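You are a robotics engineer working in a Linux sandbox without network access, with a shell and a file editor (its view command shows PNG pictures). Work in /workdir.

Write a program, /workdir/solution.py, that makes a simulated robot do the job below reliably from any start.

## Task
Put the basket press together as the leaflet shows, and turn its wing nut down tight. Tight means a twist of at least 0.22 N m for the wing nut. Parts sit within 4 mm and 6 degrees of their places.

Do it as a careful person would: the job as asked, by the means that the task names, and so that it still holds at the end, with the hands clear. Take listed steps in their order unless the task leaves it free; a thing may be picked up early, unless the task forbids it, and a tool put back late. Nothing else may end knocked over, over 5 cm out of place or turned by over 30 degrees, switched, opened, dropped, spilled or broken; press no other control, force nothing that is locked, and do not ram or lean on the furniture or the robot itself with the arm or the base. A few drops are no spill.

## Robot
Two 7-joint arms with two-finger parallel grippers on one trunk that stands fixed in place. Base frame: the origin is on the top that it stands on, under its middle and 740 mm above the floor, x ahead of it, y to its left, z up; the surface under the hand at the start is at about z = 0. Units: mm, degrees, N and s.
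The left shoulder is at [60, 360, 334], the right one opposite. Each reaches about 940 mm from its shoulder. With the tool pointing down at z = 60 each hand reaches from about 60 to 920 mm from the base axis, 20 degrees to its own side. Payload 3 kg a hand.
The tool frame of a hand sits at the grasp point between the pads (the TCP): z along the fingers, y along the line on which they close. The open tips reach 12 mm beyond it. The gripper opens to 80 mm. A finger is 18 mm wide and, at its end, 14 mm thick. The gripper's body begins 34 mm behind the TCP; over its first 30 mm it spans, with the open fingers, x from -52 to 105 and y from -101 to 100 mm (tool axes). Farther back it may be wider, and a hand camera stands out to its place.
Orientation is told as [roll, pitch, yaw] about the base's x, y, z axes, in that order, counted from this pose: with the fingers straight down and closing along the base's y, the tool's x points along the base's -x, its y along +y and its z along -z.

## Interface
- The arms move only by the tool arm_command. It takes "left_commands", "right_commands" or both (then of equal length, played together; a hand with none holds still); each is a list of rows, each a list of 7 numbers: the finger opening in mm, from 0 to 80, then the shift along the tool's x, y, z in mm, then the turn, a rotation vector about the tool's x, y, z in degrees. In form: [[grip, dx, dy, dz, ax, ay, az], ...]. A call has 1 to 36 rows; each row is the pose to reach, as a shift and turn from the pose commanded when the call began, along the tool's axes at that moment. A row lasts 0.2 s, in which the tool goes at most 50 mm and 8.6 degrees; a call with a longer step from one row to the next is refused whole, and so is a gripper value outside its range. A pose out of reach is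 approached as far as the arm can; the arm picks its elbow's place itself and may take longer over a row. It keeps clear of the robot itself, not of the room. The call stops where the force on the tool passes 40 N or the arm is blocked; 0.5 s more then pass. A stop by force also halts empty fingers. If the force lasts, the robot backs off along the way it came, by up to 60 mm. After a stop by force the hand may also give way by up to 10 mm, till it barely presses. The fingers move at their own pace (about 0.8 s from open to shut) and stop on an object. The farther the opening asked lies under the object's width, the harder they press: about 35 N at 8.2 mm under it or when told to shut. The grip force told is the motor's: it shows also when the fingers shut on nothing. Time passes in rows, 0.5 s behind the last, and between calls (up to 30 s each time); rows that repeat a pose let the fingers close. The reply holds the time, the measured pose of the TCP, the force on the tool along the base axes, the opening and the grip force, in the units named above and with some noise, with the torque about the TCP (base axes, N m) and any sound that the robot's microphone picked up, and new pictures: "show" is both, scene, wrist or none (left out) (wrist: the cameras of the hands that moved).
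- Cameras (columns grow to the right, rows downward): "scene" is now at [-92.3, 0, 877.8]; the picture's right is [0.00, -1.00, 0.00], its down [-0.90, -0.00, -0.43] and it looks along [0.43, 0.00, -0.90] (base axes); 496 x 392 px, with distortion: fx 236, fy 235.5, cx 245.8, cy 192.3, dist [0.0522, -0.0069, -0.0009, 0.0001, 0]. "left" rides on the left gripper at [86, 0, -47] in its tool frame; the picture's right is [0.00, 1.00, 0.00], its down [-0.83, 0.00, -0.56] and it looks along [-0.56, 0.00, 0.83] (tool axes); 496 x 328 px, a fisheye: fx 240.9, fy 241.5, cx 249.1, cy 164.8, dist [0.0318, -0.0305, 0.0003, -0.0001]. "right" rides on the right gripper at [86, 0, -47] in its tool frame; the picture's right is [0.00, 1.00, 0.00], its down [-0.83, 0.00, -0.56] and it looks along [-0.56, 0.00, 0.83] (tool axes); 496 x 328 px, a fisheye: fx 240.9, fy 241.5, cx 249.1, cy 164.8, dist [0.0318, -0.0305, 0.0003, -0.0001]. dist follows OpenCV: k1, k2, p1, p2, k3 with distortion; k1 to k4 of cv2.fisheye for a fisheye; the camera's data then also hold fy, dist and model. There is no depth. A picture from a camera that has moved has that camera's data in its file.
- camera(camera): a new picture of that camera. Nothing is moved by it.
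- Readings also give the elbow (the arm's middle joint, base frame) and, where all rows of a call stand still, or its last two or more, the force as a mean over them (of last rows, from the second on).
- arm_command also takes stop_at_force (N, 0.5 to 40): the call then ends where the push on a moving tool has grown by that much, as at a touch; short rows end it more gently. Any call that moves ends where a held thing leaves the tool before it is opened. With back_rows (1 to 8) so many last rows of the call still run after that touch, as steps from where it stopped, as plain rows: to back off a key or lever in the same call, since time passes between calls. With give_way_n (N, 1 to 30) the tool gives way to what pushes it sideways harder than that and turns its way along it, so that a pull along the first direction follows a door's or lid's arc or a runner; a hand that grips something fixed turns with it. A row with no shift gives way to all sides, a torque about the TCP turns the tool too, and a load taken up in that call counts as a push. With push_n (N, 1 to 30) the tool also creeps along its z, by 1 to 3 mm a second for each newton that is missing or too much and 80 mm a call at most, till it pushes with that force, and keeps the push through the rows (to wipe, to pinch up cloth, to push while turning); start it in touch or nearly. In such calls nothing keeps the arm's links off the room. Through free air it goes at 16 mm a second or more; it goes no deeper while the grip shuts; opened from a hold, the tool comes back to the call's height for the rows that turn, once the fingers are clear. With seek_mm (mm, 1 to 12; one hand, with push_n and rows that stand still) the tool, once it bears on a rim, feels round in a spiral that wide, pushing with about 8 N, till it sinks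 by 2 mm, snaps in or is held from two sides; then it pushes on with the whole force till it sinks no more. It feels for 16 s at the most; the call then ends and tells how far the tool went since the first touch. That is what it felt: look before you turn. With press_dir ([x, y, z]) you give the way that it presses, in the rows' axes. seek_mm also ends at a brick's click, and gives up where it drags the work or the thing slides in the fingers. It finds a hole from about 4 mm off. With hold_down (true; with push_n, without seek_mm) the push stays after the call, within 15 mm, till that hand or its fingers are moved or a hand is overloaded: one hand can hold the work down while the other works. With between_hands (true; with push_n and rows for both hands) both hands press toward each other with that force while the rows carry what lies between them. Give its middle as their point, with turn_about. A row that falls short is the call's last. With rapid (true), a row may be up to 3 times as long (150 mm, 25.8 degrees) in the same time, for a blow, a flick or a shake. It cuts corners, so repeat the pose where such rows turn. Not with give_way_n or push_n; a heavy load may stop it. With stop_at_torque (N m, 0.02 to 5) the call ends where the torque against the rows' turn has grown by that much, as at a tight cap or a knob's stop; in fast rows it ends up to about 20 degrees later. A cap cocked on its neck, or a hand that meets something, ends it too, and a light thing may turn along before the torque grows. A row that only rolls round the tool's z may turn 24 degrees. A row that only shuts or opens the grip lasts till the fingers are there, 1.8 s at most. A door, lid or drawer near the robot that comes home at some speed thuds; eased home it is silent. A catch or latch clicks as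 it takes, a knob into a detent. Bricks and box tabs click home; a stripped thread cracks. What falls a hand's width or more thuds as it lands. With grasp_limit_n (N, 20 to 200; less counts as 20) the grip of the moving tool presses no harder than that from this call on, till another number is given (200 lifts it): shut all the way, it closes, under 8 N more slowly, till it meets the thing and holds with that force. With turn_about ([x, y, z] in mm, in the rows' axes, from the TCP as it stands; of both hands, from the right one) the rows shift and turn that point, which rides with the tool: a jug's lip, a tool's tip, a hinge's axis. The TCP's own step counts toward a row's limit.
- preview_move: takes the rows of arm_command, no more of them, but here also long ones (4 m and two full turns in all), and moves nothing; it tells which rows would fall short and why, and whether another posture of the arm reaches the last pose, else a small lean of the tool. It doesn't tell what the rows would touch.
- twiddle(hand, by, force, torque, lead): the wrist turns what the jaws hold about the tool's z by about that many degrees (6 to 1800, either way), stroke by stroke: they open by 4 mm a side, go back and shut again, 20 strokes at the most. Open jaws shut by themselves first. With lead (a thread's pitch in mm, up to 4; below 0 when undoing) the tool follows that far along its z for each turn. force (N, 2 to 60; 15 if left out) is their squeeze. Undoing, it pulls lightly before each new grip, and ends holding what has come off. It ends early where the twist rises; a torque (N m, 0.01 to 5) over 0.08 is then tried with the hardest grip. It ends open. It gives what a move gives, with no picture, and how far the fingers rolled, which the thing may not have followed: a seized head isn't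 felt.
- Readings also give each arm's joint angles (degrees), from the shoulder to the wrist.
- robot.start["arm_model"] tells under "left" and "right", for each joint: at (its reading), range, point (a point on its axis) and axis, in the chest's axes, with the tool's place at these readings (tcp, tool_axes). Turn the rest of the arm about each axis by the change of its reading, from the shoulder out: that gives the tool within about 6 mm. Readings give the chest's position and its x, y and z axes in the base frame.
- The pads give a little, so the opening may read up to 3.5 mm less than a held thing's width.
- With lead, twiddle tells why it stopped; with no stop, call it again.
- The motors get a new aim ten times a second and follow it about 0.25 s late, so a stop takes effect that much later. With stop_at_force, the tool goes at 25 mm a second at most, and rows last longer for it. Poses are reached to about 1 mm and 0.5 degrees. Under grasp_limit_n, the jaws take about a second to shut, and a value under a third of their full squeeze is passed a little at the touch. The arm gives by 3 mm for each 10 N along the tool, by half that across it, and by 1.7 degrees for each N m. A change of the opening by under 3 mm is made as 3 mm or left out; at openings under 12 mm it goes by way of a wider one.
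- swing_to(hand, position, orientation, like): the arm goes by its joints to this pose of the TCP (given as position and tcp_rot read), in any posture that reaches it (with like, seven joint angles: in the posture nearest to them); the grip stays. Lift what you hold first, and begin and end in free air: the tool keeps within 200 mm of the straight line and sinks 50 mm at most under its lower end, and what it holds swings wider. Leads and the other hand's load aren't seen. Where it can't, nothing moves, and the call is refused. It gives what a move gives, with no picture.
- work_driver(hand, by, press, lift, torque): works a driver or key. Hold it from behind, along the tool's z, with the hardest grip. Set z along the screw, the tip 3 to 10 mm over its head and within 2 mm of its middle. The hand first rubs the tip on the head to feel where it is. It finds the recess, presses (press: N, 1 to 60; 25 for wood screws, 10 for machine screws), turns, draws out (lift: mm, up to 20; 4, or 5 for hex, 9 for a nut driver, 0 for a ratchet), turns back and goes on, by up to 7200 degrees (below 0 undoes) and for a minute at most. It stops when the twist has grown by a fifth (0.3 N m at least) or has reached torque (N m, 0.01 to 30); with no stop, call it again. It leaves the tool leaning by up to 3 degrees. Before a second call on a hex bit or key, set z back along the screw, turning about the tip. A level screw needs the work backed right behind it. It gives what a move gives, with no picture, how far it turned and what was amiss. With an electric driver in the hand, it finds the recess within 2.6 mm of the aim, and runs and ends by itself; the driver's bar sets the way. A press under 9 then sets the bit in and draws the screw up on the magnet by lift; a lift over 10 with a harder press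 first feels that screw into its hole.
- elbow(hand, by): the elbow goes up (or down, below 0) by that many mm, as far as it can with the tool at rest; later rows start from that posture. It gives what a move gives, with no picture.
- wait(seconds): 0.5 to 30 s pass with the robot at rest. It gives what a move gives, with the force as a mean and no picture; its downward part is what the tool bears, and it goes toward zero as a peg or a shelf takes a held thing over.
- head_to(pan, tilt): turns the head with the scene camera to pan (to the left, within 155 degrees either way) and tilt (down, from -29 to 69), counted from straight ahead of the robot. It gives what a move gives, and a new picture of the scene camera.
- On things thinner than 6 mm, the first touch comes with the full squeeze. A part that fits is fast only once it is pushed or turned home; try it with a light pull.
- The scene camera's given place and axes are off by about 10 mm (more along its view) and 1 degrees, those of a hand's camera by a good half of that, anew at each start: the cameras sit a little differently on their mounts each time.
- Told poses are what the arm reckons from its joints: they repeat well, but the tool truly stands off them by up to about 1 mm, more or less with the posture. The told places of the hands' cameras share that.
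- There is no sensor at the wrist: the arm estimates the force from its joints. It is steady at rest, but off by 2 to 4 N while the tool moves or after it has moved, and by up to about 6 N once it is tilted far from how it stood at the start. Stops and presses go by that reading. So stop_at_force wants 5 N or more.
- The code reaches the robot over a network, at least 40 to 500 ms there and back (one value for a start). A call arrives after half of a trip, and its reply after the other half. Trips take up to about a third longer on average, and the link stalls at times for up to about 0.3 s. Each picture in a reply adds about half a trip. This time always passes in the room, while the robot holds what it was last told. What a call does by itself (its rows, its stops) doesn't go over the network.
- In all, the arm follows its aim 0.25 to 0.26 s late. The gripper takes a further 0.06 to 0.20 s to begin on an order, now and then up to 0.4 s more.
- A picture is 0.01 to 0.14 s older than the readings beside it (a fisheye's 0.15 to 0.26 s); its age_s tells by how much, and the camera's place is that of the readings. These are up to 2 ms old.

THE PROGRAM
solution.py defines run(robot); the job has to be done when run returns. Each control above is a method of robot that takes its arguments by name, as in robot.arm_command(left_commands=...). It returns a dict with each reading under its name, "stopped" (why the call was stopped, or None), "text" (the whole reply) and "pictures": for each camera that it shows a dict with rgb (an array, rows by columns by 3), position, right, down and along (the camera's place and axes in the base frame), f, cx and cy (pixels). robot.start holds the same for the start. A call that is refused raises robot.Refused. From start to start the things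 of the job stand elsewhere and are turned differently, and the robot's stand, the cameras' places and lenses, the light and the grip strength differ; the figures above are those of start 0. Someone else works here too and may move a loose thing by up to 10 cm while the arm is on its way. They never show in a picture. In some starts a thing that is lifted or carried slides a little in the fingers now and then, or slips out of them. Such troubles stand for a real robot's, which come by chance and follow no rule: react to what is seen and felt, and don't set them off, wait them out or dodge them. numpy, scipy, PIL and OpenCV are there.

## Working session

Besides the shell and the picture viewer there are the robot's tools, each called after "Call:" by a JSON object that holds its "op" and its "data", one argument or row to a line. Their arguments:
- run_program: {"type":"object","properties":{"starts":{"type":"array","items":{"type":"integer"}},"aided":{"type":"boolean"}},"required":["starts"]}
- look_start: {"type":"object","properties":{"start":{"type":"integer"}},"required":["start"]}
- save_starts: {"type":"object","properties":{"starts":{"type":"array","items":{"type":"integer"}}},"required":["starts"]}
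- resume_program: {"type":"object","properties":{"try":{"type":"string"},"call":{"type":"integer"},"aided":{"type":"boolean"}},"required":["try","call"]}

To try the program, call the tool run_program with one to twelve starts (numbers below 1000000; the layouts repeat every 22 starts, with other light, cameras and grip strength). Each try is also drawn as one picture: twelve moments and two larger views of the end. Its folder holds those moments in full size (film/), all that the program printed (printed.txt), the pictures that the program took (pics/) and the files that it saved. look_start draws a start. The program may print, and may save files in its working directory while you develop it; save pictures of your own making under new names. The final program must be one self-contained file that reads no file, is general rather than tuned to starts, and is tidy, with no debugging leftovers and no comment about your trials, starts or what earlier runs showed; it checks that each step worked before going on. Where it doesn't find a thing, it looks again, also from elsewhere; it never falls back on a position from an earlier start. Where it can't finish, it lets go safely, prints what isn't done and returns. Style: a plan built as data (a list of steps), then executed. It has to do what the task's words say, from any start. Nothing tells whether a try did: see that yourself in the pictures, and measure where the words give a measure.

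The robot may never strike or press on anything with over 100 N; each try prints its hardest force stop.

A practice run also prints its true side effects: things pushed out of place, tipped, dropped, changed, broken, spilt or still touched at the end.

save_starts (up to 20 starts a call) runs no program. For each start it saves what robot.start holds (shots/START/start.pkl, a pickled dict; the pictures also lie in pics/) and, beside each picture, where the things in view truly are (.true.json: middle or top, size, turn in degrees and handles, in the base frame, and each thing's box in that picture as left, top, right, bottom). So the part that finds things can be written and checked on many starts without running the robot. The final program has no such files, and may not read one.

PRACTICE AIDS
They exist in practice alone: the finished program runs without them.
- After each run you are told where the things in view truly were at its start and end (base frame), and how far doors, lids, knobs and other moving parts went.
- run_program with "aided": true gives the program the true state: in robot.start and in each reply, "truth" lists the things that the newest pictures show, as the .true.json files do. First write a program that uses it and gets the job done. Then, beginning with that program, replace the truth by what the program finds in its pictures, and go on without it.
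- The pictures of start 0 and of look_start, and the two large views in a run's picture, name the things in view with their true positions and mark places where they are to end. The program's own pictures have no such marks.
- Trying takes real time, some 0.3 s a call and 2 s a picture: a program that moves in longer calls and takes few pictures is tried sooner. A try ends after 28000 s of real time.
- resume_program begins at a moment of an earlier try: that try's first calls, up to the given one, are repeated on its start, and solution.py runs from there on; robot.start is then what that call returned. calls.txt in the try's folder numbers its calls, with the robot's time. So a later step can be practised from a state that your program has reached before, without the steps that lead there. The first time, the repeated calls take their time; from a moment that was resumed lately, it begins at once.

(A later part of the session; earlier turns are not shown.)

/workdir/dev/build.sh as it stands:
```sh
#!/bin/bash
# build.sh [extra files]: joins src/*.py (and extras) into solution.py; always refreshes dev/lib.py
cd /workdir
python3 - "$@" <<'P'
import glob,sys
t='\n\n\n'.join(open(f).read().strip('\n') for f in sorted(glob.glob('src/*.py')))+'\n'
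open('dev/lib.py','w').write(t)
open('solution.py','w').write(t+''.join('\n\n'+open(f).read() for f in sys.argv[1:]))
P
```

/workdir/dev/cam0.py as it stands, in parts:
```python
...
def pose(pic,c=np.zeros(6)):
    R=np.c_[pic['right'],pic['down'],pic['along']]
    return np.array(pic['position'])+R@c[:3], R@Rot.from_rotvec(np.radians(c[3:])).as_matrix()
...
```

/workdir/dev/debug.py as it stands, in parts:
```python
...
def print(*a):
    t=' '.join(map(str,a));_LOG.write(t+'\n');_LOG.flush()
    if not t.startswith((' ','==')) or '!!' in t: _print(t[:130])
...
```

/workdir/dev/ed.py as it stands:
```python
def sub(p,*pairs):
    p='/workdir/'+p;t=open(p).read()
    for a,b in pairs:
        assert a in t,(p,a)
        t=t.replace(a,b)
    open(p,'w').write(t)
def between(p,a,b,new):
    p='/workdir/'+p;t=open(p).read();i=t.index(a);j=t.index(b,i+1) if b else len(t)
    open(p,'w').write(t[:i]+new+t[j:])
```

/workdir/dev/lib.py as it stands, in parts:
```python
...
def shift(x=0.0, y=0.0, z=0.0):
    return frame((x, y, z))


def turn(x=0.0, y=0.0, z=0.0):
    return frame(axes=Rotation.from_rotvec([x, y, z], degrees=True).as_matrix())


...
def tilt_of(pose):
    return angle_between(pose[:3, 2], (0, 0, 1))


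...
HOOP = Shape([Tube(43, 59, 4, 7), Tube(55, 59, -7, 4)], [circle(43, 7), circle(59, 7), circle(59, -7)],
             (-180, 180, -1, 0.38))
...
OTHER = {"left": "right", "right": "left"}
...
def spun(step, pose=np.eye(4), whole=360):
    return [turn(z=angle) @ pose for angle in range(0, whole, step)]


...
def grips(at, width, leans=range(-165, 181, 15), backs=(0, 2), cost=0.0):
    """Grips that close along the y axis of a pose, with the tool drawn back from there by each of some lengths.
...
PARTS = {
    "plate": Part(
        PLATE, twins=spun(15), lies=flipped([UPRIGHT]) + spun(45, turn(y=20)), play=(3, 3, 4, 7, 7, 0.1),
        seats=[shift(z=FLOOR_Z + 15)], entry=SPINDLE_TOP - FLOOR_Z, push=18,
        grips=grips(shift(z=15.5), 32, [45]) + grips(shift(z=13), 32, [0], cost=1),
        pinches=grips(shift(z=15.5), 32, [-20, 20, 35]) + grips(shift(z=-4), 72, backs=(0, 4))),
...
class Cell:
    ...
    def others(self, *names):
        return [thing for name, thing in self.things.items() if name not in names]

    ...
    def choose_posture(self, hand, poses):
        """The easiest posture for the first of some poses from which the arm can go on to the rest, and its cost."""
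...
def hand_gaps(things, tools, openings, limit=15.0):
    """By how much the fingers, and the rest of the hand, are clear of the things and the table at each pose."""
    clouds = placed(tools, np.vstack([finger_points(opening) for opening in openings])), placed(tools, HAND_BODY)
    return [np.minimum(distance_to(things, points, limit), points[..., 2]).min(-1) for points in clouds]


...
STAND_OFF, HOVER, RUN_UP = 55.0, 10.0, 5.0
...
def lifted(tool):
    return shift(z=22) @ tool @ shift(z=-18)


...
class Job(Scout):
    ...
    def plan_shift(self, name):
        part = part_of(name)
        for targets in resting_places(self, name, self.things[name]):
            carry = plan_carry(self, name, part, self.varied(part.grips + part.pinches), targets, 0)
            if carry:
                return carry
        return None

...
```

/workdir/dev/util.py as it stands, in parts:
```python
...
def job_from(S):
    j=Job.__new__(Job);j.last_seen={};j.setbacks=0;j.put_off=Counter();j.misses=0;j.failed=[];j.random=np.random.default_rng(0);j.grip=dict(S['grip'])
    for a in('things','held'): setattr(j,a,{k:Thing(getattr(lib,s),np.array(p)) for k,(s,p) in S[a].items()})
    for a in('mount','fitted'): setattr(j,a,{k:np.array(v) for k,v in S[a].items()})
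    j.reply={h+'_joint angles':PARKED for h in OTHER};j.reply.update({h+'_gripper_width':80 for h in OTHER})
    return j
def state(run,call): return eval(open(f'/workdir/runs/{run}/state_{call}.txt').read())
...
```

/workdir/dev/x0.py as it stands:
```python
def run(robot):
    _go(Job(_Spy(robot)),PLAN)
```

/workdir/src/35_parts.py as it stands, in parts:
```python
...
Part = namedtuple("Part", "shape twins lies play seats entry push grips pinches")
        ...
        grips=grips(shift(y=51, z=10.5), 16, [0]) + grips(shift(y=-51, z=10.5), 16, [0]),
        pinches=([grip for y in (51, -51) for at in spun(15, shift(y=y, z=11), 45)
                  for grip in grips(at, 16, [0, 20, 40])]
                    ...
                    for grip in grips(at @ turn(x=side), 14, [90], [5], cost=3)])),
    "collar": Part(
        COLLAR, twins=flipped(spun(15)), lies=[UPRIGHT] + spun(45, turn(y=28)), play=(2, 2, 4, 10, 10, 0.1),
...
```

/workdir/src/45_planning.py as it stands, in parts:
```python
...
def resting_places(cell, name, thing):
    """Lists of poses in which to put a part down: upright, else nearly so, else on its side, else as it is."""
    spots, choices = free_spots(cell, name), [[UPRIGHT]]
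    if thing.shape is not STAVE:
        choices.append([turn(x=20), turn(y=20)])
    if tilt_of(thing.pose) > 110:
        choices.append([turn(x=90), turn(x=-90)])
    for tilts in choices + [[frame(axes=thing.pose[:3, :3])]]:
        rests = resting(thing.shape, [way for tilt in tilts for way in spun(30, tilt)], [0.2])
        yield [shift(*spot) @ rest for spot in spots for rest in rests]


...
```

Call:
{"op": "resume_program", "data": {
  "try": "029_start18",
  "call": 447,
  "aided": true
}}

```text
start 18: the program ran to its end; ended at 1178 s after 123 calls; force stops 0; side effects: none; picture: runs/032_start18/film.png
truly, at the start (base frame, mm): basket press middle [310.0, -65.0, 77.0], turned -85.0 degrees; oak stave middle [383.0, 326.0, 53.0], turned -89.0 degrees; oak stave middle [384.0, 268.0, 53.0], turned -89.0 degrees; oak stave middle [385.0, 210.0, 53.0], turned -89.0 degrees; oak stave middle [386.0, 152.0, 53.0], turned -89.0 degrees; oak stave middle [263.0, 324.0, 53.0], turned -89.0 degrees; oak stave middle [264.0, 266.0, 53.0], turned -89.0 degrees; oak stave middle [265.0, 208.0, 53.0], turned -89.0 degrees; oak stave middle [266.0, 150.0, 53.0], turned -89.0 degrees; pressing plate middle [127.0, -227.0, 21.0], turned -82.0 degrees; steel hoop middle [306.0, -267.0, 17.0], turned -143.0 degrees; pressing block middle [403.0, -388.0, 45.0], turned -174.0 degrees; brass collar middle [323.0, -430.0, 15.0], turned 102.0 degrees; wing nut middle [178.0, -318.0, 24.0], turned -48.0 degrees; press leaflet middle [560.0, -60.0, 133.0], turned -90.0 degrees; fittings board middle [300.0, -347.0, 5.0], turned -89.0 degrees
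truly, at the end (base frame, mm): basket press middle [310.0, -65.0, 77.0], turned -85.0 degrees; oak stave middle [284.0, -34.0, 73.0], turned -130.0 degrees; oak stave middle [347.0, -27.0, 73.0], turned -40.0 degrees; oak stave middle [355.0, -93.0, 73.0], turned -130.0 degrees; oak stave middle [290.0, -97.0, 73.0], turned -40.0 degrees; oak stave middle [316.0, -17.0, 73.0], turned 5.0 degrees; oak stave middle [366.0, -60.0, 73.0], turned -84.0 degrees; oak stave middle [325.0, -109.0, 73.0], turned -175.0 degrees; oak stave middle [273.0, -68.0, 73.0], turned -85.0 degrees; pressing plate middle [321.0, -64.0, 45.0], turned -106.0 degrees; steel hoop middle [335.0, -76.0, 97.0], turned -123.0 degrees; pressing block middle [321.0, -64.0, 95.0], turned -126.0 degrees; brass collar middle [323.0, -430.0, 15.0], turned 102.0 degrees; wing nut middle [178.0, -319.0, 24.0], turned -48.0 degrees; gilt-rimmed glass middle [262.0, -635.0, 51.0], turned -90.0 degrees; gilt-rimmed glass middle [262.0, -755.0, 51.0], turned -90.0 degrees
Trouble when trying to centre the hoop: there is no way to take the hoop
Trouble when trying to centre the hoop: there is no way to take the hoop
Trouble when trying to centre the hoop: the fingers do not get hold of the hoop
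Trouble when trying to centre the hoop: there is no way to take the hoop
Trouble when trying to centre the hoop: there is no way to take the hoop
Trouble when trying to centre the hoop: the fingers do not get hold of the hoop
Trouble when trying to centre the hoop: there is no way to take the hoop
NOT DONE centre the hoop
real 281s cpu 55s calls 570
```

```bash
cd /workdir && export PYTHONPATH=$PYTHONPATH:/workdir/dev OMP_NUM_THREADS=1; dev/lg 032_start18 | grep -v "measure_press\|drag" | sed -n 3,24p; cat > /tmp/a.py <<'P'
from util import *
j=job_from(state('031_start18',555));part=PARTS['hoop'];pose=j.things['hoop'].pose
for z in (0,5):
 for back in (5,8):
  for lean in (60,90,120):
    for side in (90,-90):
        g=grips(shift(x=59,z=z)@turn(x=side),14,[lean],(back,back))[1]
        tools=pose@np.array(spun(15))@g.pose
        sweep = tools[:, None] @ np.array([shift(z=-back) for back in (0, 3, 6, 12, 30, STAND_OFF)])
        f,b=(gap.min(1) for gap in hand_gaps(j.others(), sweep, [g.opening]))
        ok=(f>.3)&(b>3)&(tools[:,2,2]<-.3);print(z,back,lean,side,np.flatnonzero(ok),f[ok].round(1),[round(float(min(j.choose_posture(h,[t@shift(z=-55),t,lifted(t)])[1] for h in OTHER)),1) for t in tools[ok][:5]])
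P
python3 /tmp/a.py
```

```text
  #3 inspect HOOP 0.23 at [323.1 -78.5 118.4] tilt 18.5  err [-11.9  -2.5  21.4] tt 49
  #4 locate HOOP 0.20 at [435.   64.3  59.4] tilt 58.6  err [100.  140.3 -37.6] tt 49
  #5 locate HOOP 0.64 at [335.2 -75.9  95.4] tilt 49.0  err [ 0.2  0.1 -1.6] tt 49
  #6 inspect HOOP 0.75 at [334.8 -75.7  94.7] tilt 48.6  err [-0.2  0.3 -2.3] tt 49
Trouble when trying to centre the hoop: there is no way to take the hoop
  #8 inspect HOOP 0.69 at [335.  -75.9  95.2] tilt 48.9  err [-0.   0.1 -1.8] tt 49
Trouble when trying to centre the hoop: there is no way to take the hoop
  #10 inspect HOOP 0.68 at [334.8 -75.8  94.8] tilt 48.7  err [-0.2  0.2 -2.2] tt 49
  plan hoop (6.6, 'right', 'grip', 32, 'to', [360.0, -320.0, 17.0]) 1.0s
  #12 take HOOP 0.68 at [334.6 -75.5  94.9] tilt 49.1 d [-0.2  0.2 -0.2 -0.   0.4 -0. ] err [-0.4  0.5 -2.1] tt 49
    c508 r {'force': 8} p[363.5, -44.7, 137.0] f[1.8, -0.6, 1.1] t[-0.17, 0.19, 0.21] w26.2 STOP8
    c509 r {'force': 8} p[362.4, -43.9, 135.6] f[1.1, -1.0, 2.0] t[-0.15, 0.09, 0.18] w26.2 STOP3
    c510 r {'force': 8} p[362.6, -43.7, 135.3] f[0.5, -0.7, 2.6] t[-0.27, -0.01, 0.15] w26.2 STOP3
Trouble when trying to centre the hoop: the fingers do not get hold of the hoop
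  #13 inspect HOOP 0.70 at [335.7 -75.1  95.1] tilt 48.9  err [-0.3 -0.1 -1.9] tt 49
Trouble when trying to centre the hoop: there is no way to take the hoop
  #15 inspect HOOP 0.71 at [335.7 -75.1  95.2] tilt 48.7  err [-0.3 -0.1 -1.8] tt 49
Trouble when trying to centre the hoop: there is no way to take the hoop
  #17 inspect HOOP 0.70 at [335.4 -75.6  95.6] tilt 49.2  err [-0.6 -0.6 -1.4] tt 49
  plan hoop (5.2, 'right', 'grip', 20, 'to', [500.0, -440.0, 7.0]) 0.9s
  #19 take HOOP 0.80 at [335.1 -74.8  95.2] tilt 49.2 d [-0.3  0.3 -0.9 -0.5 -0.2 -0. ] err [-0.9  0.2 -1.8] tt 49
    c553 r {'force': 8} p[309.5, -107.9, 136.4] f[0.8, 0.3, 3.5] t[-0.32, -0.09, 0.17] w26.0 STOP9
0 5 60 90 [10] [2.9] [1.9]
0 5 60 -90 [10] [3.9] [2.8]
0 5 90 90 [10] [2.4] [1.6]
0 5 90 -90 [10] [2.4] [1.6]
0 5 120 90 [10] [3.9] [2.5]
0 5 120 -90 [10] [2.9] [1.8]
0 8 60 90 [10 13] [3.6 1.8] [1.9, 3.7]
0 8 60 -90 [10 12] [4.2 2. ] [2.3, 6.2]
0 8 90 90 [10] [2.6] [1.6]
0 8 90 -90 [10] [2.6] [1.6]
0 8 120 90 [10 12] [4.2 2. ] [2.0, 4.7]
0 8 120 -90 [10 13] [3.6 1.8] [1.8, 3.9]
5 5 60 90 [] [] []
5 5 60 -90 [] [] []
5 5 90 90 [] [] []
5 5 90 -90 [] [] []
5 5 120 90 [] [] []
5 5 120 -90 [] [] []
5 8 60 90 [] [] []
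5 8 60 -90 [] [] []
5 8 90 90 [] [] []
5 8 90 -90 [] [] []
5 8 120 90 [] [] []
5 8 120 -90 [] [] []
```

```bash
cd /workdir && export PYTHONPATH=$PYTHONPATH:/workdir/dev OMP_NUM_THREADS=1; python3 - <<'P'
from ed import *
between('src/35_parts.py','        pinches=([grip for y in (51','    "collar": Part(','''        pinches=(grips(shift(y=51, z=11), 16, [20, 40]) + grips(shift(y=-51, z=11), 16, [20, 40])
                 + [grip for side in (90, -90) for at in spun(15, shift(x=59) @ turn(x=side), 45)
                    for grip in grips(at, 14, [90], (3, 5))])),
''')
sub('src/45_planning.py',('''    if tilt_of(thing.pose) > 110:''','''    if thing.shape is HOOP:
        choices.append([turn(y=-45)])
    if tilt_of(thing.pose) > 110:'''))
P
dev/build.sh dev/debug.py dev/x5.py; awk 'length>120{print FILENAME": "FNR": "length}' src/*.py
cat > /tmp/a.py <<'P'
from util import *
j=job_from(state('031_start18',555));t=time.time();c=j.plan_shift('hoop');print(c and (c.cost,c.hand,c.grip.width,c.target[:3,3],tilt_of(c.target)),time.time()-t)
P
python3 /tmp/a.py
```

```text
(np.float64(3.4665730259174294), 'right', 14, array([ 360.  , -320.  ,   56.87]), 45.00000000000001) 3.278733015060425
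```

Call:
{"op": "resume_program", "data": {
  "try": "029_start18",
  "call": 447,
  "aided": true
}}

```text
start 18: the program ran to its end; ended at 1256 s after 158 calls; force stops 0; side effects: none; picture: runs/033_start18/film.png
truly, at the start (base frame, mm): basket press middle [310.0, -65.0, 77.0], turned -85.0 degrees; oak stave middle [383.0, 326.0, 53.0], turned -89.0 degrees; oak stave middle [384.0, 268.0, 53.0], turned -89.0 degrees; oak stave middle [385.0, 210.0, 53.0], turned -89.0 degrees; oak stave middle [386.0, 152.0, 53.0], turned -89.0 degrees; oak stave middle [263.0, 324.0, 53.0], turned -89.0 degrees; oak stave middle [264.0, 266.0, 53.0], turned -89.0 degrees; oak stave middle [265.0, 208.0, 53.0], turned -89.0 degrees; oak stave middle [266.0, 150.0, 53.0], turned -89.0 degrees; pressing plate middle [127.0, -227.0, 21.0], turned -82.0 degrees; steel hoop middle [306.0, -267.0, 17.0], turned -143.0 degrees; pressing block middle [403.0, -388.0, 45.0], turned -174.0 degrees; brass collar middle [323.0, -430.0, 15.0], turned 102.0 degrees; wing nut middle [178.0, -318.0, 24.0], turned -48.0 degrees; press leaflet middle [560.0, -60.0, 133.0], turned -90.0 degrees; fittings board middle [300.0, -347.0, 5.0], turned -89.0 degrees
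truly, at the end (base frame, mm): basket press middle [310.0, -65.0, 77.0], turned -85.0 degrees; oak stave middle [284.0, -34.0, 73.0], turned -130.0 degrees; oak stave middle [350.0, -28.0, 73.0], turned -41.0 degrees; oak stave middle [357.0, -94.0, 73.0], turned -130.0 degrees; oak stave middle [290.0, -101.0, 73.0], turned -40.0 degrees; oak stave middle [316.0, -19.0, 73.0], turned 5.0 degrees; oak stave middle [367.0, -59.0, 73.0], turned -83.0 degrees; oak stave middle [325.0, -111.0, 73.0], turned -175.0 degrees; oak stave middle [273.0, -68.0, 73.0], turned -85.0 degrees; pressing plate middle [321.0, -64.0, 45.0], turned -106.0 degrees; steel hoop middle [321.0, -64.0, 111.0], turned 25.0 degrees; pressing block middle [321.0, -63.0, 95.0], turned -121.0 degrees; brass collar middle [323.0, -430.0, 15.0], turned 102.0 degrees; wing nut middle [178.0, -319.0, 24.0], turned -48.0 degrees; gilt-rimmed glass middle [262.0, -635.0, 51.0], turned -90.0 degrees; gilt-rimmed glass middle [262.0, -755.0, 51.0], turned -90.0 degrees
Trouble when trying to centre the hoop: there is no way to take the hoop
Trouble when trying to centre the hoop: stopped in row 5 (left hand): the held thing left the tool; the commanded pose is now the 
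ALL DONE
real 384s cpu 70s calls 605
```

```bash
cd /workdir && dev/build.sh dev/debug.py dev/x0.py && rm -rf dev/src_034 && cp -r src dev/src_034
```

```text
(no output)
```

Call:
{"op": "run_program", "data": {
  "starts": [0,3,29,32,40,38,23,26,28,35,31,41],
  "aided": true
}}

```text
start 0: the program ran to its end; ended at 1398 s after 588 calls; force stops 0; side effects: none; picture: runs/034_start0/film.png
truly, at the start (base frame, mm): basket press middle [281.0, -10.0, 77.0], turned 134.0 degrees; oak stave middle [380.0, 367.0, 53.0], turned -90.0 degrees; oak stave middle [380.0, 309.0, 53.0], turned -90.0 degrees; oak stave middle [380.0, 251.0, 53.0], turned -90.0 degrees; oak stave middle [380.0, 193.0, 53.0], turned -90.0 degrees; oak stave middle [260.0, 367.0, 53.0], turned -90.0 degrees; oak stave middle [260.0, 309.0, 53.0], turned -90.0 degrees; oak stave middle [260.0, 251.0, 53.0], turned -90.0 degrees; oak stave middle [260.0, 193.0, 53.0], turned -90.0 degrees; pressing plate middle [185.0, -229.0, 25.0], turned 25.0 degrees; steel hoop middle [347.0, -240.0, 17.0], turned 12.0 degrees; pressing block middle [414.0, -415.0, 45.0], turned 100.0 degrees; brass collar middle [335.0, -427.0, 11.0], turned -177.0 degrees; wing nut middle [181.0, -391.0, 24.0], turned -78.0 degrees; press leaflet middle [562.0, -18.0, 133.0], turned -89.0 degrees; fittings board middle [289.0, -295.0, 5.0], turned -94.0 degrees
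truly, at the end (base frame, mm): basket press middle [281.0, -10.0, 77.0], turned 134.0 degrees; oak stave middle [274.0, 29.0, 73.0], turned 179.0 degrees; oak stave middle [320.0, -19.0, 73.0], turned -91.0 degrees; oak stave middle [272.0, -65.0, 73.0], turned 179.0 degrees; oak stave middle [226.0, -17.0, 73.0], turned -91.0 degrees; oak stave middle [307.0, 15.0, 73.0], turned 134.0 degrees; oak stave middle [306.0, -52.0, 73.0], turned 44.0 degrees; oak stave middle [239.0, -50.0, 73.0], turned -46.0 degrees; oak stave middle [240.0, 16.0, 73.0], turned -136.0 degrees; pressing plate middle [273.0, -17.0, 45.0], turned 23.0 degrees; steel hoop middle [273.0, -18.0, 111.0], turned -12.0 degrees; pressing block middle [273.0, -17.0, 95.0], turned 174.0 degrees; brass collar middle [273.0, -17.0, 135.0], turned 28.0 degrees; wing nut middle [273.0, -18.0, 153.0], turned -106.0 degrees; gilt-rimmed glass middle [262.0, -585.0, 51.0], turned -90.0 degrees; gilt-rimmed glass middle [262.0, -705.0, 51.0], turned -90.0 degrees
Trouble when trying to fill stave slot 7: the fingers do not get hold of the stave 7
Trouble when trying to fill stave slot 7: the fingers do not get hold of the stave 7
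ALL DONE
real 2327s cpu 140s calls 588

start 3: the program ran to its end; ended at 1119 s after 541 calls; force stops 0; side effects: none; picture: runs/034_start3/film.png
truly, at the start (base frame, mm): basket press middle [262.0, -131.0, 77.0], turned -94.0 degrees; oak stave middle [432.0, 283.0, 53.0], turned -92.0 degrees; oak stave middle [431.0, 225.0, 53.0], turned -92.0 degrees; oak stave middle [429.0, 167.0, 53.0], turned -92.0 degrees; oak stave middle [428.0, 109.0, 53.0], turned -92.0 degrees; oak stave middle [312.0, 286.0, 53.0], turned -92.0 degrees; oak stave middle [311.0, 228.0, 53.0], turned -92.0 degrees; oak stave middle [309.0, 170.0, 53.0], turned -92.0 degrees; oak stave middle [308.0, 113.0, 53.0], turned -92.0 degrees; pressing plate middle [240.0, -397.0, 25.0], turned -17.0 degrees; steel hoop middle [400.0, -329.0, 17.0], turned 68.0 degrees; pressing block middle [455.0, -499.0, 45.0], turned 148.0 degrees; brass collar middle [389.0, -449.0, 15.0], turned 74.0 degrees; wing nut middle [167.0, -496.0, 14.0], turned 129.0 degrees; press leaflet middle [606.0, -112.0, 133.0], turned -90.0 degrees; fittings board middle [340.0, -400.0, 5.0], turned -90.0 degrees
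truly, at the end (base frame, mm): basket press middle [262.0, -131.0, 77.0], turned -94.0 degrees; oak stave middle [242.0, -96.0, 73.0], turned -139.0 degrees; oak stave middle [308.0, -101.0, 73.0], turned -49.0 degrees; oak stave middle [303.0, -167.0, 73.0], turned -139.0 degrees; oak stave middle [237.0, -162.0, 73.0], turned -49.0 degrees; oak stave middle [276.0, -85.0, 73.0], turned -4.0 degrees; oak stave middle [320.0, -135.0, 73.0], turned -94.0 degrees; oak stave middle [269.0, -178.0, 73.0], turned 176.0 degrees; oak stave middle [226.0, -128.0, 73.0], turned -94.0 degrees; pressing plate middle [273.0, -132.0, 45.0], turned -21.0 degrees; steel hoop middle [273.0, -132.0, 111.0], turned 132.0 degrees; pressing block middle [272.0, -131.0, 95.0], turned -156.0 degrees; brass collar middle [272.0, -132.0, 135.0], turned -139.0 degrees; wing nut middle [272.0, -132.0, 153.0], turned -131.0 degrees; gilt-rimmed glass middle [312.0, -685.0, 51.0], turned -90.0 degrees; gilt-rimmed glass middle [312.0, -805.0, 51.0], turned -90.0 degrees
Trouble when trying to put the wing nut on the spindle: the nut is no longer where it was
ALL DONE
real 2013s cpu 146s calls 541

start 29: the program ran to its end; ended at 1784 s after 763 calls; force stops 0; side effects: none; picture: runs/034_start29/film.png
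truly, at the start (base frame, mm): basket press middle [317.0, -92.0, 77.0], turned -160.0 degrees; oak stave middle [429.0, 259.0, 53.0], turned -90.0 degrees; oak stave middle [429.0, 201.0, 53.0], turned -90.0 degrees; oak stave middle [429.0, 143.0, 53.0], turned -90.0 degrees; oak stave middle [429.0, 85.0, 53.0], turned -90.0 degrees; oak stave middle [309.0, 259.0, 53.0], turned -90.0 degrees; oak stave middle [309.0, 201.0, 53.0], turned -90.0 degrees; oak stave middle [309.0, 143.0, 53.0], turned -90.0 degrees; oak stave middle [309.0, 85.0, 53.0], turned -90.0 degrees; pressing plate middle [239.0, -305.0, 25.0], turned 87.0 degrees; steel hoop middle [411.0, -385.0, 17.0], turned 122.0 degrees; pressing block middle [516.0, -554.0, 19.0], turned 38.0 degrees; brass collar middle [361.0, -512.0, 15.0], turned 21.0 degrees; wing nut middle [181.0, -435.0, 18.0], turned -154.0 degrees; press leaflet middle [607.0, -113.0, 133.0], turned -91.0 degrees; fittings board middle [340.0, -400.0, 5.0], turned -90.0 degrees
truly, at the end (base frame, mm): basket press middle [317.0, -92.0, 77.0], turned -160.0 degrees; oak stave middle [341.0, -59.0, 73.0], turned -25.0 degrees; oak stave middle [363.0, -122.0, 73.0], turned -115.0 degrees; oak stave middle [301.0, -145.0, 73.0], turned -25.0 degrees; oak stave middle [278.0, -82.0, 73.0], turned -115.0 degrees; oak stave middle [365.0, -86.0, 73.0], turned -70.0 degrees; oak stave middle [337.0, -146.0, 73.0], turned -160.0 degrees; oak stave middle [277.0, -118.0, 73.0], turned -70.0 degrees; oak stave middle [305.0, -58.0, 73.0], turned -160.0 degrees; pressing plate middle [322.0, -101.0, 45.0], turned 107.0 degrees; steel hoop middle [322.0, -102.0, 111.0], turned 120.0 degrees; pressing block middle [322.0, -101.0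, 95.0], turned 108.0 degrees; brass collar middle [321.0, -102.0, 135.0], turned 103.0 degrees; wing nut middle [321.0, -102.0, 153.0], turned -83.0 degrees; gilt-rimmed glass middle [312.0, -685.0, 51.0], turned -90.0 degrees; gilt-rimmed glass middle [312.0, -805.0, 51.0], turned -90.0 degrees
Trouble when trying to put the collar on the block: stopped (right hand): the held thing left the tool; the commanded pose is now 
Trouble when trying to put the wing nut on the spindle: the nut has slipped
Trouble when trying to put the wing nut on the spindle: stopped (right hand): the held thing left the tool; the commanded pose is 
Trouble when trying to put the wing nut on the spindle: stopped in row 4 (right hand): the held thing left the tool; the commanded
Trouble when trying to put the wing nut on the spindle: stopped (right hand): the held thing left the tool; the commanded pose is 
ALL DONE
real 2715s cpu 264s calls 763

start 32: the program ran to its end; ended at 1234 s after 529 calls; force stops 0; side effects: none; picture: runs/034_start32/film.png
truly, at the start (base frame, mm): basket press middle [280.0, 7.0, 77.0], turned -85.0 degrees; oak stave middle [439.0, 383.0, 53.0], turned -94.0 degrees; oak stave middle [435.0, 325.0, 53.0], turned -94.0 degrees; oak stave middle [431.0, 267.0, 53.0], turned -94.0 degrees; oak stave middle [428.0, 209.0, 53.0], turned -94.0 degrees; oak stave middle [319.0, 391.0, 53.0], turned -94.0 degrees; oak stave middle [315.0, 333.0, 53.0], turned -94.0 degrees; oak stave middle [312.0, 275.0, 53.0], turned -94.0 degrees; oak stave middle [308.0, 217.0, 53.0], turned -94.0 degrees; pressing plate middle [155.0, -227.0, 20.0], turned 26.0 degrees; steel hoop middle [312.0, -186.0, 17.0], turned 99.0 degrees; pressing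 block middle [458.0, -404.0, 45.0], turned 15.0 degrees; brass collar middle [445.0, -206.0, 15.0], turned 157.0 degrees; wing nut middle [195.0, -311.0, 24.0], turned 6.0 degrees; press leaflet middle [613.0, 5.0, 133.0], turned -91.0 degrees; stave board middle [343.0, 302.0, 12.0], turned -94.0 degrees
truly, at the end (base frame, mm): basket press middle [280.0, 7.0, 77.0], turned -85.0 degrees; oak stave middle [321.0, 44.0, 73.0], turned -40.0 degrees; oak stave middle [327.0, -22.0, 73.0], turned -130.0 degrees; oak stave middle [260.0, -28.0, 73.0], turned -40.0 degrees; oak stave middle [255.0, 38.0, 73.0], turned -130.0 degrees; oak stave middle [337.0, 12.0, 73.0], turned 95.0 degrees; oak stave middle [295.0, -39.0, 73.0], turned 6.0 degrees; oak stave middle [244.0, 4.0, 73.0], turned -85.0 degrees; oak stave middle [287.0, 54.0, 73.0], turned 5.0 degrees; pressing plate middle [291.0, 8.0, 45.0], turned -14.0 degrees; steel hoop middle [290.0, 8.0, 111.0], turned 128.0 degrees; pressing block middle [290.0, 8.0, 95.0], turned 65.0 degrees; brass collar middle [291.0, 7.0, 135.0], turned -168.0 degrees; wing nut middle [291.0, 8.0, 153.0], turned -9.0 degrees; gilt-rimmed glass middle [312.0, -585.0, 51.0], turned -90.0 degrees; gilt-rimmed glass middle [312.0, -705.0, 51.0], turned -90.0 degrees
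ALL DONE
real 2151s cpu 133s calls 529

start 40: the program ran to its end; ended at 1233 s after 608 calls; force stops 0; side effects: none; picture: runs/034_start40/film.png
truly, at the start (base frame, mm): basket press middle [310.0, -65.0, 77.0], turned -85.0 degrees; oak stave middle [383.0, 326.0, 53.0], turned -89.0 degrees; oak stave middle [384.0, 268.0, 53.0], turned -89.0 degrees; oak stave middle [385.0, 210.0, 53.0], turned -89.0 degrees; oak stave middle [386.0, 152.0, 53.0], turned -89.0 degrees; oak stave middle [263.0, 324.0, 53.0], turned -89.0 degrees; oak stave middle [264.0, 266.0, 53.0], turned -89.0 degrees; oak stave middle [265.0, 208.0, 53.0], turned -89.0 degrees; oak stave middle [266.0, 150.0, 53.0], turned -89.0 degrees; pressing plate middle [127.0, -227.0, 21.0], turned -82.0 degrees; steel hoop middle [306.0, -267.0, 17.0], turned -143.0 degrees; pressing block middle [403.0, -388.0, 45.0], turned -174.0 degrees; brass collar middle [323.0, -430.0, 15.0], turned 102.0 degrees; wing nut middle [178.0, -318.0, 24.0], turned -48.0 degrees; press leaflet middle [560.0, -60.0, 133.0], turned -90.0 degrees; fittings board middle [300.0, -347.0, 5.0], turned -89.0 degrees
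truly, at the end (base frame, mm): basket press middle [310.0, -65.0, 77.0], turned -85.0 degrees; oak stave middle [284.0, -34.0, 73.0], turned -130.0 degrees; oak stave middle [351.0, -28.0, 73.0], turned -40.0 degrees; oak stave middle [356.0, -94.0, 73.0], turned -129.0 degrees; oak stave middle [291.0, -100.0, 73.0], turned -40.0 degrees; oak stave middle [316.0, -17.0, 73.0], turned 5.0 degrees; oak stave middle [367.0, -60.0, 73.0], turned -85.0 degrees; oak stave middle [324.0, -111.0, 73.0], turned -174.0 degrees; oak stave middle [274.0, -69.0, 73.0], turned -85.0 degrees; pressing plate middle [320.0, -64.0, 45.0], turned -88.0 degrees; steel hoop middle [319.0, -64.0, 111.0], turned -116.0 degrees; pressing block middle [320.0, -64.0, 95.0], turned -124.0 degrees; brass collar middle [320.0, -64.0, 135.0], turned 167.0 degrees; wing nut middle [320.0, -64.0, 153.0], turned -115.0 degrees; gilt-rimmed glass middle [262.0, -635.0, 51.0], turned -90.0 degrees; gilt-rimmed glass middle [262.0, -755.0, 51.0], turned -90.0 degrees
Trouble when trying to put the plate on the spindle: the plate has slipped
Trouble when trying to put the hoop over the staves: the top of the hoop is felt 4 mm off its place
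Trouble when trying to put the collar on the block: stopped (right hand): the held thing left the tool; the commanded pose is now 
ALL DONE
real 2191s cpu 161s calls 608

start 38: the program ran to its end; ended at 2258 s after 936 calls; force stops 0; side effects: none; picture: runs/034_start38/film.png
truly, at the start (base frame, mm): basket press middle [253.0, 2.0, 77.0], turned -120.0 degrees; oak stave middle [430.0, 367.0, 53.0], turned -90.0 degrees; oak stave middle [430.0, 309.0, 53.0], turned -90.0 degrees; oak stave middle [430.0, 251.0, 53.0], turned -90.0 degrees; oak stave middle [430.0, 193.0, 53.0], turned -90.0 degrees; oak stave middle [310.0, 367.0, 53.0], turned -90.0 degrees; oak stave middle [310.0, 309.0, 53.0], turned -90.0 degrees; oak stave middle [310.0, 251.0, 53.0], turned -90.0 degrees; oak stave middle [310.0, 193.0, 53.0], turned -90.0 degrees; pressing plate middle [223.0, -291.0, 25.0], turned 96.0 degrees; steel hoop middle [354.0, -248.0, 17.0], turned 105.0 degrees; pressing block middle [428.0, -404.0, 45.0], turned -68.0 degrees; brass collar middle [312.0, -360.0, 15.0], turned -21.0 degrees; press leaflet middle [610.0, -10.0, 133.0], turned -90.0 degrees; stave board middle [340.0, 280.0, 12.0], turned -90.0 degrees; fittings board middle [332.0, -303.0, 5.0], turned -82.0 degrees
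truly, at the end (base frame, mm): basket press middle [253.0, 2.0, 77.0], turned -120.0 degrees; oak stave middle [250.0, 43.0, 73.0], turned -165.0 degrees; oak stave middle [308.0, 9.0, 73.0], turned -75.0 degrees; oak stave middle [275.0, -48.0, 73.0], turned -165.0 degrees; oak stave middle [217.0, -15.0, 73.0], turned -75.0 degrees; oak stave middle [286.0, 38.0, 73.0], turned -30.0 degrees; oak stave middle [303.0, -26.0, 73.0], turned -120.0 degrees; oak stave middle [239.0, -44.0, 73.0], turned -30.0 degrees; oak stave middle [221.0, 20.0, 73.0], turned -120.0 degrees; pressing plate middle [263.0, -3.0, 45.0], turned 96.0 degrees; steel hoop middle [262.0, -3.0, 111.0], turned 98.0 degrees; pressing block middle [262.0, -3.0, 95.0], turned -8.0 degrees; brass collar middle [263.0, -3.0, 135.0], turned 36.0 degrees; wing nut middle [262.0, -3.0, 153.0], turned 7.0 degrees; gilt-rimmed glass middle [312.0, -585.0, 51.0], turned -90.0 degrees; gilt-rimmed glass middle [312.0, -705.0, 51.0], turned -90.0 degrees
Trouble when trying to put the wing nut on the spindle: the nut cannot be held so as to fit it
Trouble when trying to put the wing nut on the spindle: no clear way for the right arm
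ALL DONE
real 3309s cpu 725s calls 933

start 23: the program ran to its end; ended at 1385 s after 608 calls; force stops 0; side effects: none; picture: runs/034_start23/film.png
truly, at the start (base frame, mm): basket press middle [255.0, -76.0, 77.0], turned -174.0 degrees; oak stave middle [435.0, 266.0, 53.0], turned -91.0 degrees; oak stave middle [434.0, 208.0, 53.0], turned -91.0 degrees; oak stave middle [433.0, 150.0, 53.0], turned -91.0 degrees; oak stave middle [432.0, 92.0, 53.0], turned -91.0 degrees; oak stave middle [315.0, 268.0, 53.0], turned -91.0 degrees; oak stave middle [314.0, 210.0, 53.0], turned -91.0 degrees; oak stave middle [313.0, 152.0, 53.0], turned -91.0 degrees; oak stave middle [312.0, 94.0, 53.0], turned -91.0 degrees; pressing plate middle [237.0, -346.0, 25.0], turned 92.0 degrees; steel hoop middle [402.0, -289.0, 16.0], turned 78.0 degrees; pressing block middle [534.0, -457.0, 18.0], turned 96.0 degrees; brass collar middle [311.0, -426.0, 15.0], turned 57.0 degrees; wing nut middle [194.0, -449.0, 24.0], turned -126.0 degrees; press leaflet middle [606.0, -118.0, 133.0], turned -89.0 degrees; fittings board middle [335.0, -419.0, 5.0], turned -87.0 degrees
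truly, at the end (base frame, mm): basket press middle [256.0, -76.0, 77.0], turned -174.0 degrees; oak stave middle [286.0, -50.0, 73.0], turned -39.0 degrees; oak stave middle [293.0, -117.0, 73.0], turned -129.0 degrees; oak stave middle [227.0, -123.0, 73.0], turned -39.0 degrees; oak stave middle [221.0, -57.0, 73.0], turned -129.0 degrees; oak stave middle [304.0, -82.0, 73.0], turned -84.0 degrees; oak stave middle [261.0, -133.0, 73.0], turned -174.0 degrees; oak stave middle [210.0, -91.0, 73.0], turned -84.0 degrees; oak stave middle [252.0, -40.0, 73.0], turned -174.0 degrees; pressing plate middle [256.0, -86.0, 45.0], turned 146.0 degrees; steel hoop middle [258.0, -87.0, 111.0], turned 150.0 degrees; pressing block middle [256.0, -86.0, 95.0], turned 21.0 degrees; brass collar middle [257.0, -87.0, 135.0], turned 109.0 degrees; wing nut middle [257.0, -87.0, 153.0], turned -43.0 degrees; gilt-rimmed glass middle [312.0, -685.0, 51.0], turned -90.0 degrees; gilt-rimmed glass middle [312.0, -805.0, 51.0], turned -90.0 degrees
Trouble when trying to fill stave slot 2: stopped in row 4 (right hand): the held thing left the tool; the commanded pose is now t
ALL DONE
real 2309s cpu 166s calls 608

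start 26: the program ran to its end; ended at 1258 s after 553 calls; force stops 0; side effects: none; picture: runs/034_start26/film.png
truly, at the start (base frame, mm): basket press middle [261.0, -22.0, 77.0], turned -109.0 degrees; oak stave middle [429.0, 350.0, 53.0], turned -91.0 degrees; oak stave middle [428.0, 292.0, 53.0], turned -91.0 degrees; oak stave middle [428.0, 234.0, 53.0], turned -91.0 degrees; oak stave middle [427.0, 176.0, 53.0], turned -91.0 degrees; oak stave middle [309.0, 351.0, 53.0], turned -91.0 degrees; oak stave middle [308.0, 293.0, 53.0], turned -91.0 degrees; oak stave middle [308.0, 235.0, 53.0], turned -91.0 degrees; oak stave middle [307.0, 177.0, 53.0], turned -91.0 degrees; pressing plate middle [192.0, -264.0, 25.0], turned -22.0 degrees; steel hoop middle [345.0, -252.0, 17.0], turned 32.0 degrees; pressing block middle [526.0, -410.0, 18.0], turned -100.0 degrees; brass collar middle [394.0, -419.0, 11.0], turned 128.0 degrees; wing nut middle [236.0, -397.0, 24.0], turned -148.0 degrees; press leaflet middle [612.0, -26.0, 133.0], turned -92.0 degrees; fittings board middle [318.0, -293.0, 5.0], turned -86.0 degrees
truly, at the end (base frame, mm): basket press middle [261.0, -22.0, 77.0], turned -109.0 degrees; oak stave middle [251.0, 16.0, 73.0], turned -154.0 degrees; oak stave middle [314.0, -5.0, 73.0], turned -64.0 degrees; oak stave middle [292.0, -68.0, 73.0], turned -154.0 degrees; oak stave middle [229.0, -46.0, 73.0], turned -64.0 degrees; oak stave middle [287.0, 19.0, 73.0], turned -19.0 degrees; oak stave middle [316.0, -41.0, 73.0], turned -109.0 degrees; oak stave middle [256.0, -70.0, 73.0], turned -19.0 degrees; oak stave middle [227.0, -10.0, 73.0], turned -109.0 degrees; pressing plate middle [272.0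, -25.0, 45.0], turned -26.0 degrees; steel hoop middle [272.0, -26.0, 111.0], turned 35.0 degrees; pressing block middle [271.0, -26.0, 95.0], turned -79.0 degrees; brass collar middle [271.0, -25.0, 135.0], turned -49.0 degrees; wing nut middle [271.0, -26.0, 153.0], turned 176.0 degrees; gilt-rimmed glass middle [312.0, -585.0, 51.0], turned -90.0 degrees; gilt-rimmed glass middle [312.0, -705.0, 51.0], turned -90.0 degrees
ALL DONE
real 2191s cpu 132s calls 553

start 28: the program ran to its end; ended at 1112 s after 543 calls; force stops 0; side effects: none; picture: runs/034_start28/film.png
truly, at the start (base frame, mm): basket press middle [376.0, 31.0, 77.0], turned -101.0 degrees; oak stave middle [430.0, 367.0, 53.0], turned -90.0 degrees; oak stave middle [430.0, 309.0, 53.0], turned -90.0 degrees; oak stave middle [430.0, 251.0, 53.0], turned -90.0 degrees; oak stave middle [430.0, 193.0, 53.0], turned -90.0 degrees; oak stave middle [310.0, 367.0, 53.0], turned -90.0 degrees; oak stave middle [310.0, 309.0, 53.0], turned -90.0 degrees; oak stave middle [310.0, 251.0, 53.0], turned -90.0 degrees; oak stave middle [310.0, 193.0, 53.0], turned -90.0 degrees; pressing plate middle [230.0, -162.0, 22.0], turned -114.0 degrees; steel hoop middle [412.0, -250.0, 17.0], turned -90.0 degrees; pressing block middle [367.0, -401.0, 45.0], turned -153.0 degrees; brass collar middle [312.0, -322.0, 15.0], turned -54.0 degrees; wing nut middle [217.0, -311.0, 24.0], turned -146.0 degrees; press leaflet middle [610.0, 6.0, 133.0], turned -92.0 degrees; fittings board middle [340.0, -300.0, 5.0], turned -90.0 degrees
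truly, at the end (base frame, mm): basket press middle [376.0, 31.0, 77.0], turned -101.0 degrees; oak stave middle [395.0, 75.0, 73.0], turned -11.0 degrees; oak stave middle [433.0, 20.0, 73.0], turned -101.0 degrees; oak stave middle [378.0, -18.0, 73.0], turned -11.0 degrees; oak stave middle [341.0, 37.0, 73.0], turned -100.0 degrees; oak stave middle [360.0, 68.0, 73.0], turned 34.0 degrees; oak stave middle [425.0, 55.0, 73.0], turned -56.0 degrees; oak stave middle [413.0, -10.0, 73.0], turned -145.0 degrees; oak stave middle [348.0, 2.0, 73.0], turned -56.0 degrees; pressing plate middle [388.0, 29.0, 45.0], turned -108.0 degrees; steel hoop middle [386.0, 29.0, 111.0], turned -78.0 degrees; pressing block middle [387.0, 29.0, 95.0], turned -103.0 degrees; brass collar middle [386.0, 29.0, 135.0], turned 70.0 degrees; wing nut middle [387.0, 29.0, 153.0], turned 144.0 degrees; gilt-rimmed glass middle [312.0, -585.0, 51.0], turned -90.0 degrees; gilt-rimmed glass middle [312.0, -705.0, 51.0], turned -90.0 degrees
ALL DONE
real 1929s cpu 137s calls 543

start 35: the program ran to its end; ended at 1109 s after 540 calls; force stops 0; side effects: none; picture: runs/034_start35/film.png
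truly, at the start (base frame, mm): basket press middle [255.0, 27.0, 77.0], turned 1.0 degrees; oak stave middle [440.0, 360.0, 53.0], turned -92.0 degrees; oak stave middle [438.0, 302.0, 53.0], turned -92.0 degrees; oak stave middle [436.0, 244.0, 53.0], turned -92.0 degrees; oak stave middle [434.0, 186.0, 53.0], turned -92.0 degrees; oak stave middle [320.0, 365.0, 53.0], turned -92.0 degrees; oak stave middle [318.0, 307.0, 53.0], turned -92.0 degrees; oak stave middle [316.0, 249.0, 53.0], turned -92.0 degrees; oak stave middle [314.0, 191.0, 53.0], turned -92.0 degrees; pressing plate middle [222.0, -184.0, 25.0], turned -97.0 degrees; steel hoop middle [403.0, -239.0, 17.0], turned 75.0 degrees; pressing block middle [532.0, -442.0, 19.0], turned -96.0 degrees; brass collar middle [379.0, -369.0, 15.0], turned -80.0 degrees; wing nut middle [205.0, -354.0, 24.0], turned 70.0 degrees; press leaflet middle [620.0, -23.0, 133.0], turned -90.0 degrees; stave board middle [347.0, 277.0, 12.0], turned -92.0 degrees
truly, at the end (base frame, mm): basket press middle [255.0, 27.0, 77.0], turned 1.0 degrees; oak stave middle [288.0, 71.0, 73.0], turned -44.0 degrees; oak stave middle [289.0, 4.0, 73.0], turned -134.0 degrees; oak stave middle [222.0, 3.0, 73.0], turned -44.0 degrees; oak stave middle [208.0, 36.0, 73.0], turned -89.0 degrees; oak stave middle [302.0, 38.0, 73.0], turned 91.0 degrees; oak stave middle [256.0, -10.0, 73.0], turned 1.0 degrees; oak stave middle [222.0, 70.0, 73.0], turned -134.0 degrees; oak stave middle [255.0, 84.0, 73.0], turned 1.0 degrees; pressing plate middle [256.0, 38.0, 45.0], turned -96.0 degrees; steel hoop middle [256.0, 37.0, 111.0], turned 143.0 degrees; pressing block middle [256.0, 38.0, 95.0], turned -51.0 degrees;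 brass collar middle [255.0, 38.0, 135.0], turned -93.0 degrees; wing nut middle [255.0, 37.0, 153.0], turned 83.0 degrees; gilt-rimmed glass middle [312.0, -585.0, 51.0], turned -90.0 degrees; gilt-rimmed glass middle [312.0, -705.0, 51.0], turned -90.0 degrees
ALL DONE
real 2011s cpu 137s calls 540

start 31: the program ran to its end; ended at 1242 s after 585 calls; force stops 0; side effects: none; picture: runs/034_start31/film.png
truly, at the start (base frame, mm): basket press middle [310.0, 3.0, 77.0], turned 172.0 degrees; oak stave middle [430.0, 367.0, 53.0], turned -90.0 degrees; oak stave middle [430.0, 309.0, 53.0], turned -90.0 degrees; oak stave middle [430.0, 251.0, 53.0], turned -90.0 degrees; oak stave middle [430.0, 193.0, 53.0], turned -90.0 degrees; oak stave middle [310.0, 367.0, 53.0], turned -90.0 degrees; oak stave middle [310.0, 309.0, 53.0], turned -90.0 degrees; oak stave middle [310.0, 251.0, 53.0], turned -90.0 degrees; oak stave middle [310.0, 193.0, 53.0], turned -90.0 degrees; pressing plate middle [160.0, -191.0, 20.0], turned -138.0 degrees; steel hoop middle [394.0, -203.0, 17.0], turned -144.0 degrees; pressing block middle [417.0, -464.0, 18.0], turned 0.0 degrees; brass collar middle [359.0, -369.0, 15.0], turned -87.0 degrees; wing nut middle [177.0, -328.0, 14.0], turned -120.0 degrees; press leaflet middle [614.0, -22.0, 133.0], turned -90.0 degrees; fittings board middle [341.0, -290.0, 5.0], turned -87.0 degrees
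truly, at the end (base frame, mm): basket press middle [310.0, 3.0, 77.0], turned 172.0 degrees; oak stave middle [271.0, -36.0, 73.0], turned -53.0 degrees; oak stave middle [281.0, 31.0, 73.0], turned -143.0 degrees; oak stave middle [345.0, 20.0, 73.0], turned -53.0 degrees; oak stave middle [336.0, -45.0, 73.0], turned -144.0 degrees; oak stave middle [262.0, 0.0, 73.0], turned 82.0 degrees; oak stave middle [315.0, 40.0, 73.0], turned -9.0 degrees; oak stave middle [355.0, -14.0, 73.0], turned -98.0 degrees; oak stave middle [302.0, -54.0, 73.0], turned -8.0 degrees; pressing plate middle [309.0, -7.0, 45.0], turned -164.0 degrees; steel hoop middle [309.0, -6.0, 111.0], turned -86.0 degrees; pressing block middle [308.0, -8.0, 95.0], turned -38.0 degrees; brass collar middle [309.0, -7.0, 135.0], turned 39.0 degrees; wing nut middle [309.0, -7.0, 153.0], turned -122.0 degrees; gilt-rimmed glass middle [312.0, -585.0, 51.0], turned -90.0 degrees; gilt-rimmed glass middle [312.0, -705.0, 51.0], turned -90.0 degrees
ALL DONE
real 2107s cpu 139s calls 585

start 41: the program ran to its end; ended at 1130 s after 524 calls; force stops 0; side effects: none; picture: runs/034_start41/film.png
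truly, at the start (base frame, mm): basket press middle [311.0, -22.0, 77.0], turned -96.0 degrees; oak stave middle [429.0, 356.0, 53.0], turned -87.0 degrees; oak stave middle [432.0, 298.0, 53.0], turned -87.0 degrees; oak stave middle [435.0, 240.0, 53.0], turned -87.0 degrees; oak stave middle [437.0, 183.0, 53.0], turned -87.0 degrees; oak stave middle [309.0, 351.0, 53.0], turned -87.0 degrees; oak stave middle [312.0, 293.0, 53.0], turned -87.0 degrees; oak stave middle [315.0, 235.0, 53.0], turned -87.0 degrees; oak stave middle [317.0, 177.0, 53.0], turned -87.0 degrees; pressing plate middle [215.0, -264.0, 25.0], turned -60.0 degrees; steel hoop middle [370.0, -213.0, 17.0], turned -98.0 degrees; pressing block middle [468.0, -395.0, 45.0], turned 62.0 degrees; brass collar middle [351.0, -350.0, 15.0], turned -91.0 degrees; wing nut middle [234.0, -411.0, 24.0], turned -128.0 degrees; press leaflet middle [607.0, -9.0, 133.0], turned -90.0 degrees; stave board middle [343.0, 265.0, 12.0], turned -87.0 degrees
truly, at the end (base frame, mm): basket press middle [311.0, -22.0, 77.0], turned -96.0 degrees; oak stave middle [292.0, 13.0, 73.0], turned -141.0 degrees; oak stave middle [358.0, 5.0, 73.0], turned -51.0 degrees; oak stave middle [352.0, -60.0, 73.0], turned -141.0 degrees; oak stave middle [286.0, -53.0, 73.0], turned -51.0 degrees; oak stave middle [327.0, 23.0, 73.0], turned -6.0 degrees; oak stave middle [369.0, -29.0, 73.0], turned -96.0 degrees; oak stave middle [317.0, -70.0, 73.0], turned -6.0 degrees; oak stave middle [276.0, -18.0, 73.0], turned -96.0 degrees; pressing plate middle [323.0, -23.0, 45.0], turned -66.0 degrees; steel hoop middle [324.0, -24.0, 111.0], turned -83.0 degrees; pressing block middle [322.0, -24.0, 95.0], turned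 117.0 degrees; brass collar middle [322.0, -24.0, 135.0], turned -7.0 degrees; wing nut middle [322.0, -24.0, 153.0], turned -178.0 degrees; gilt-rimmed glass middle [312.0, -585.0, 51.0], turned -90.0 degrees; gilt-rimmed glass middle [312.0, -705.0, 51.0], turned -90.0 degrees
ALL DONE
real 2012s cpu 135s calls 524
```

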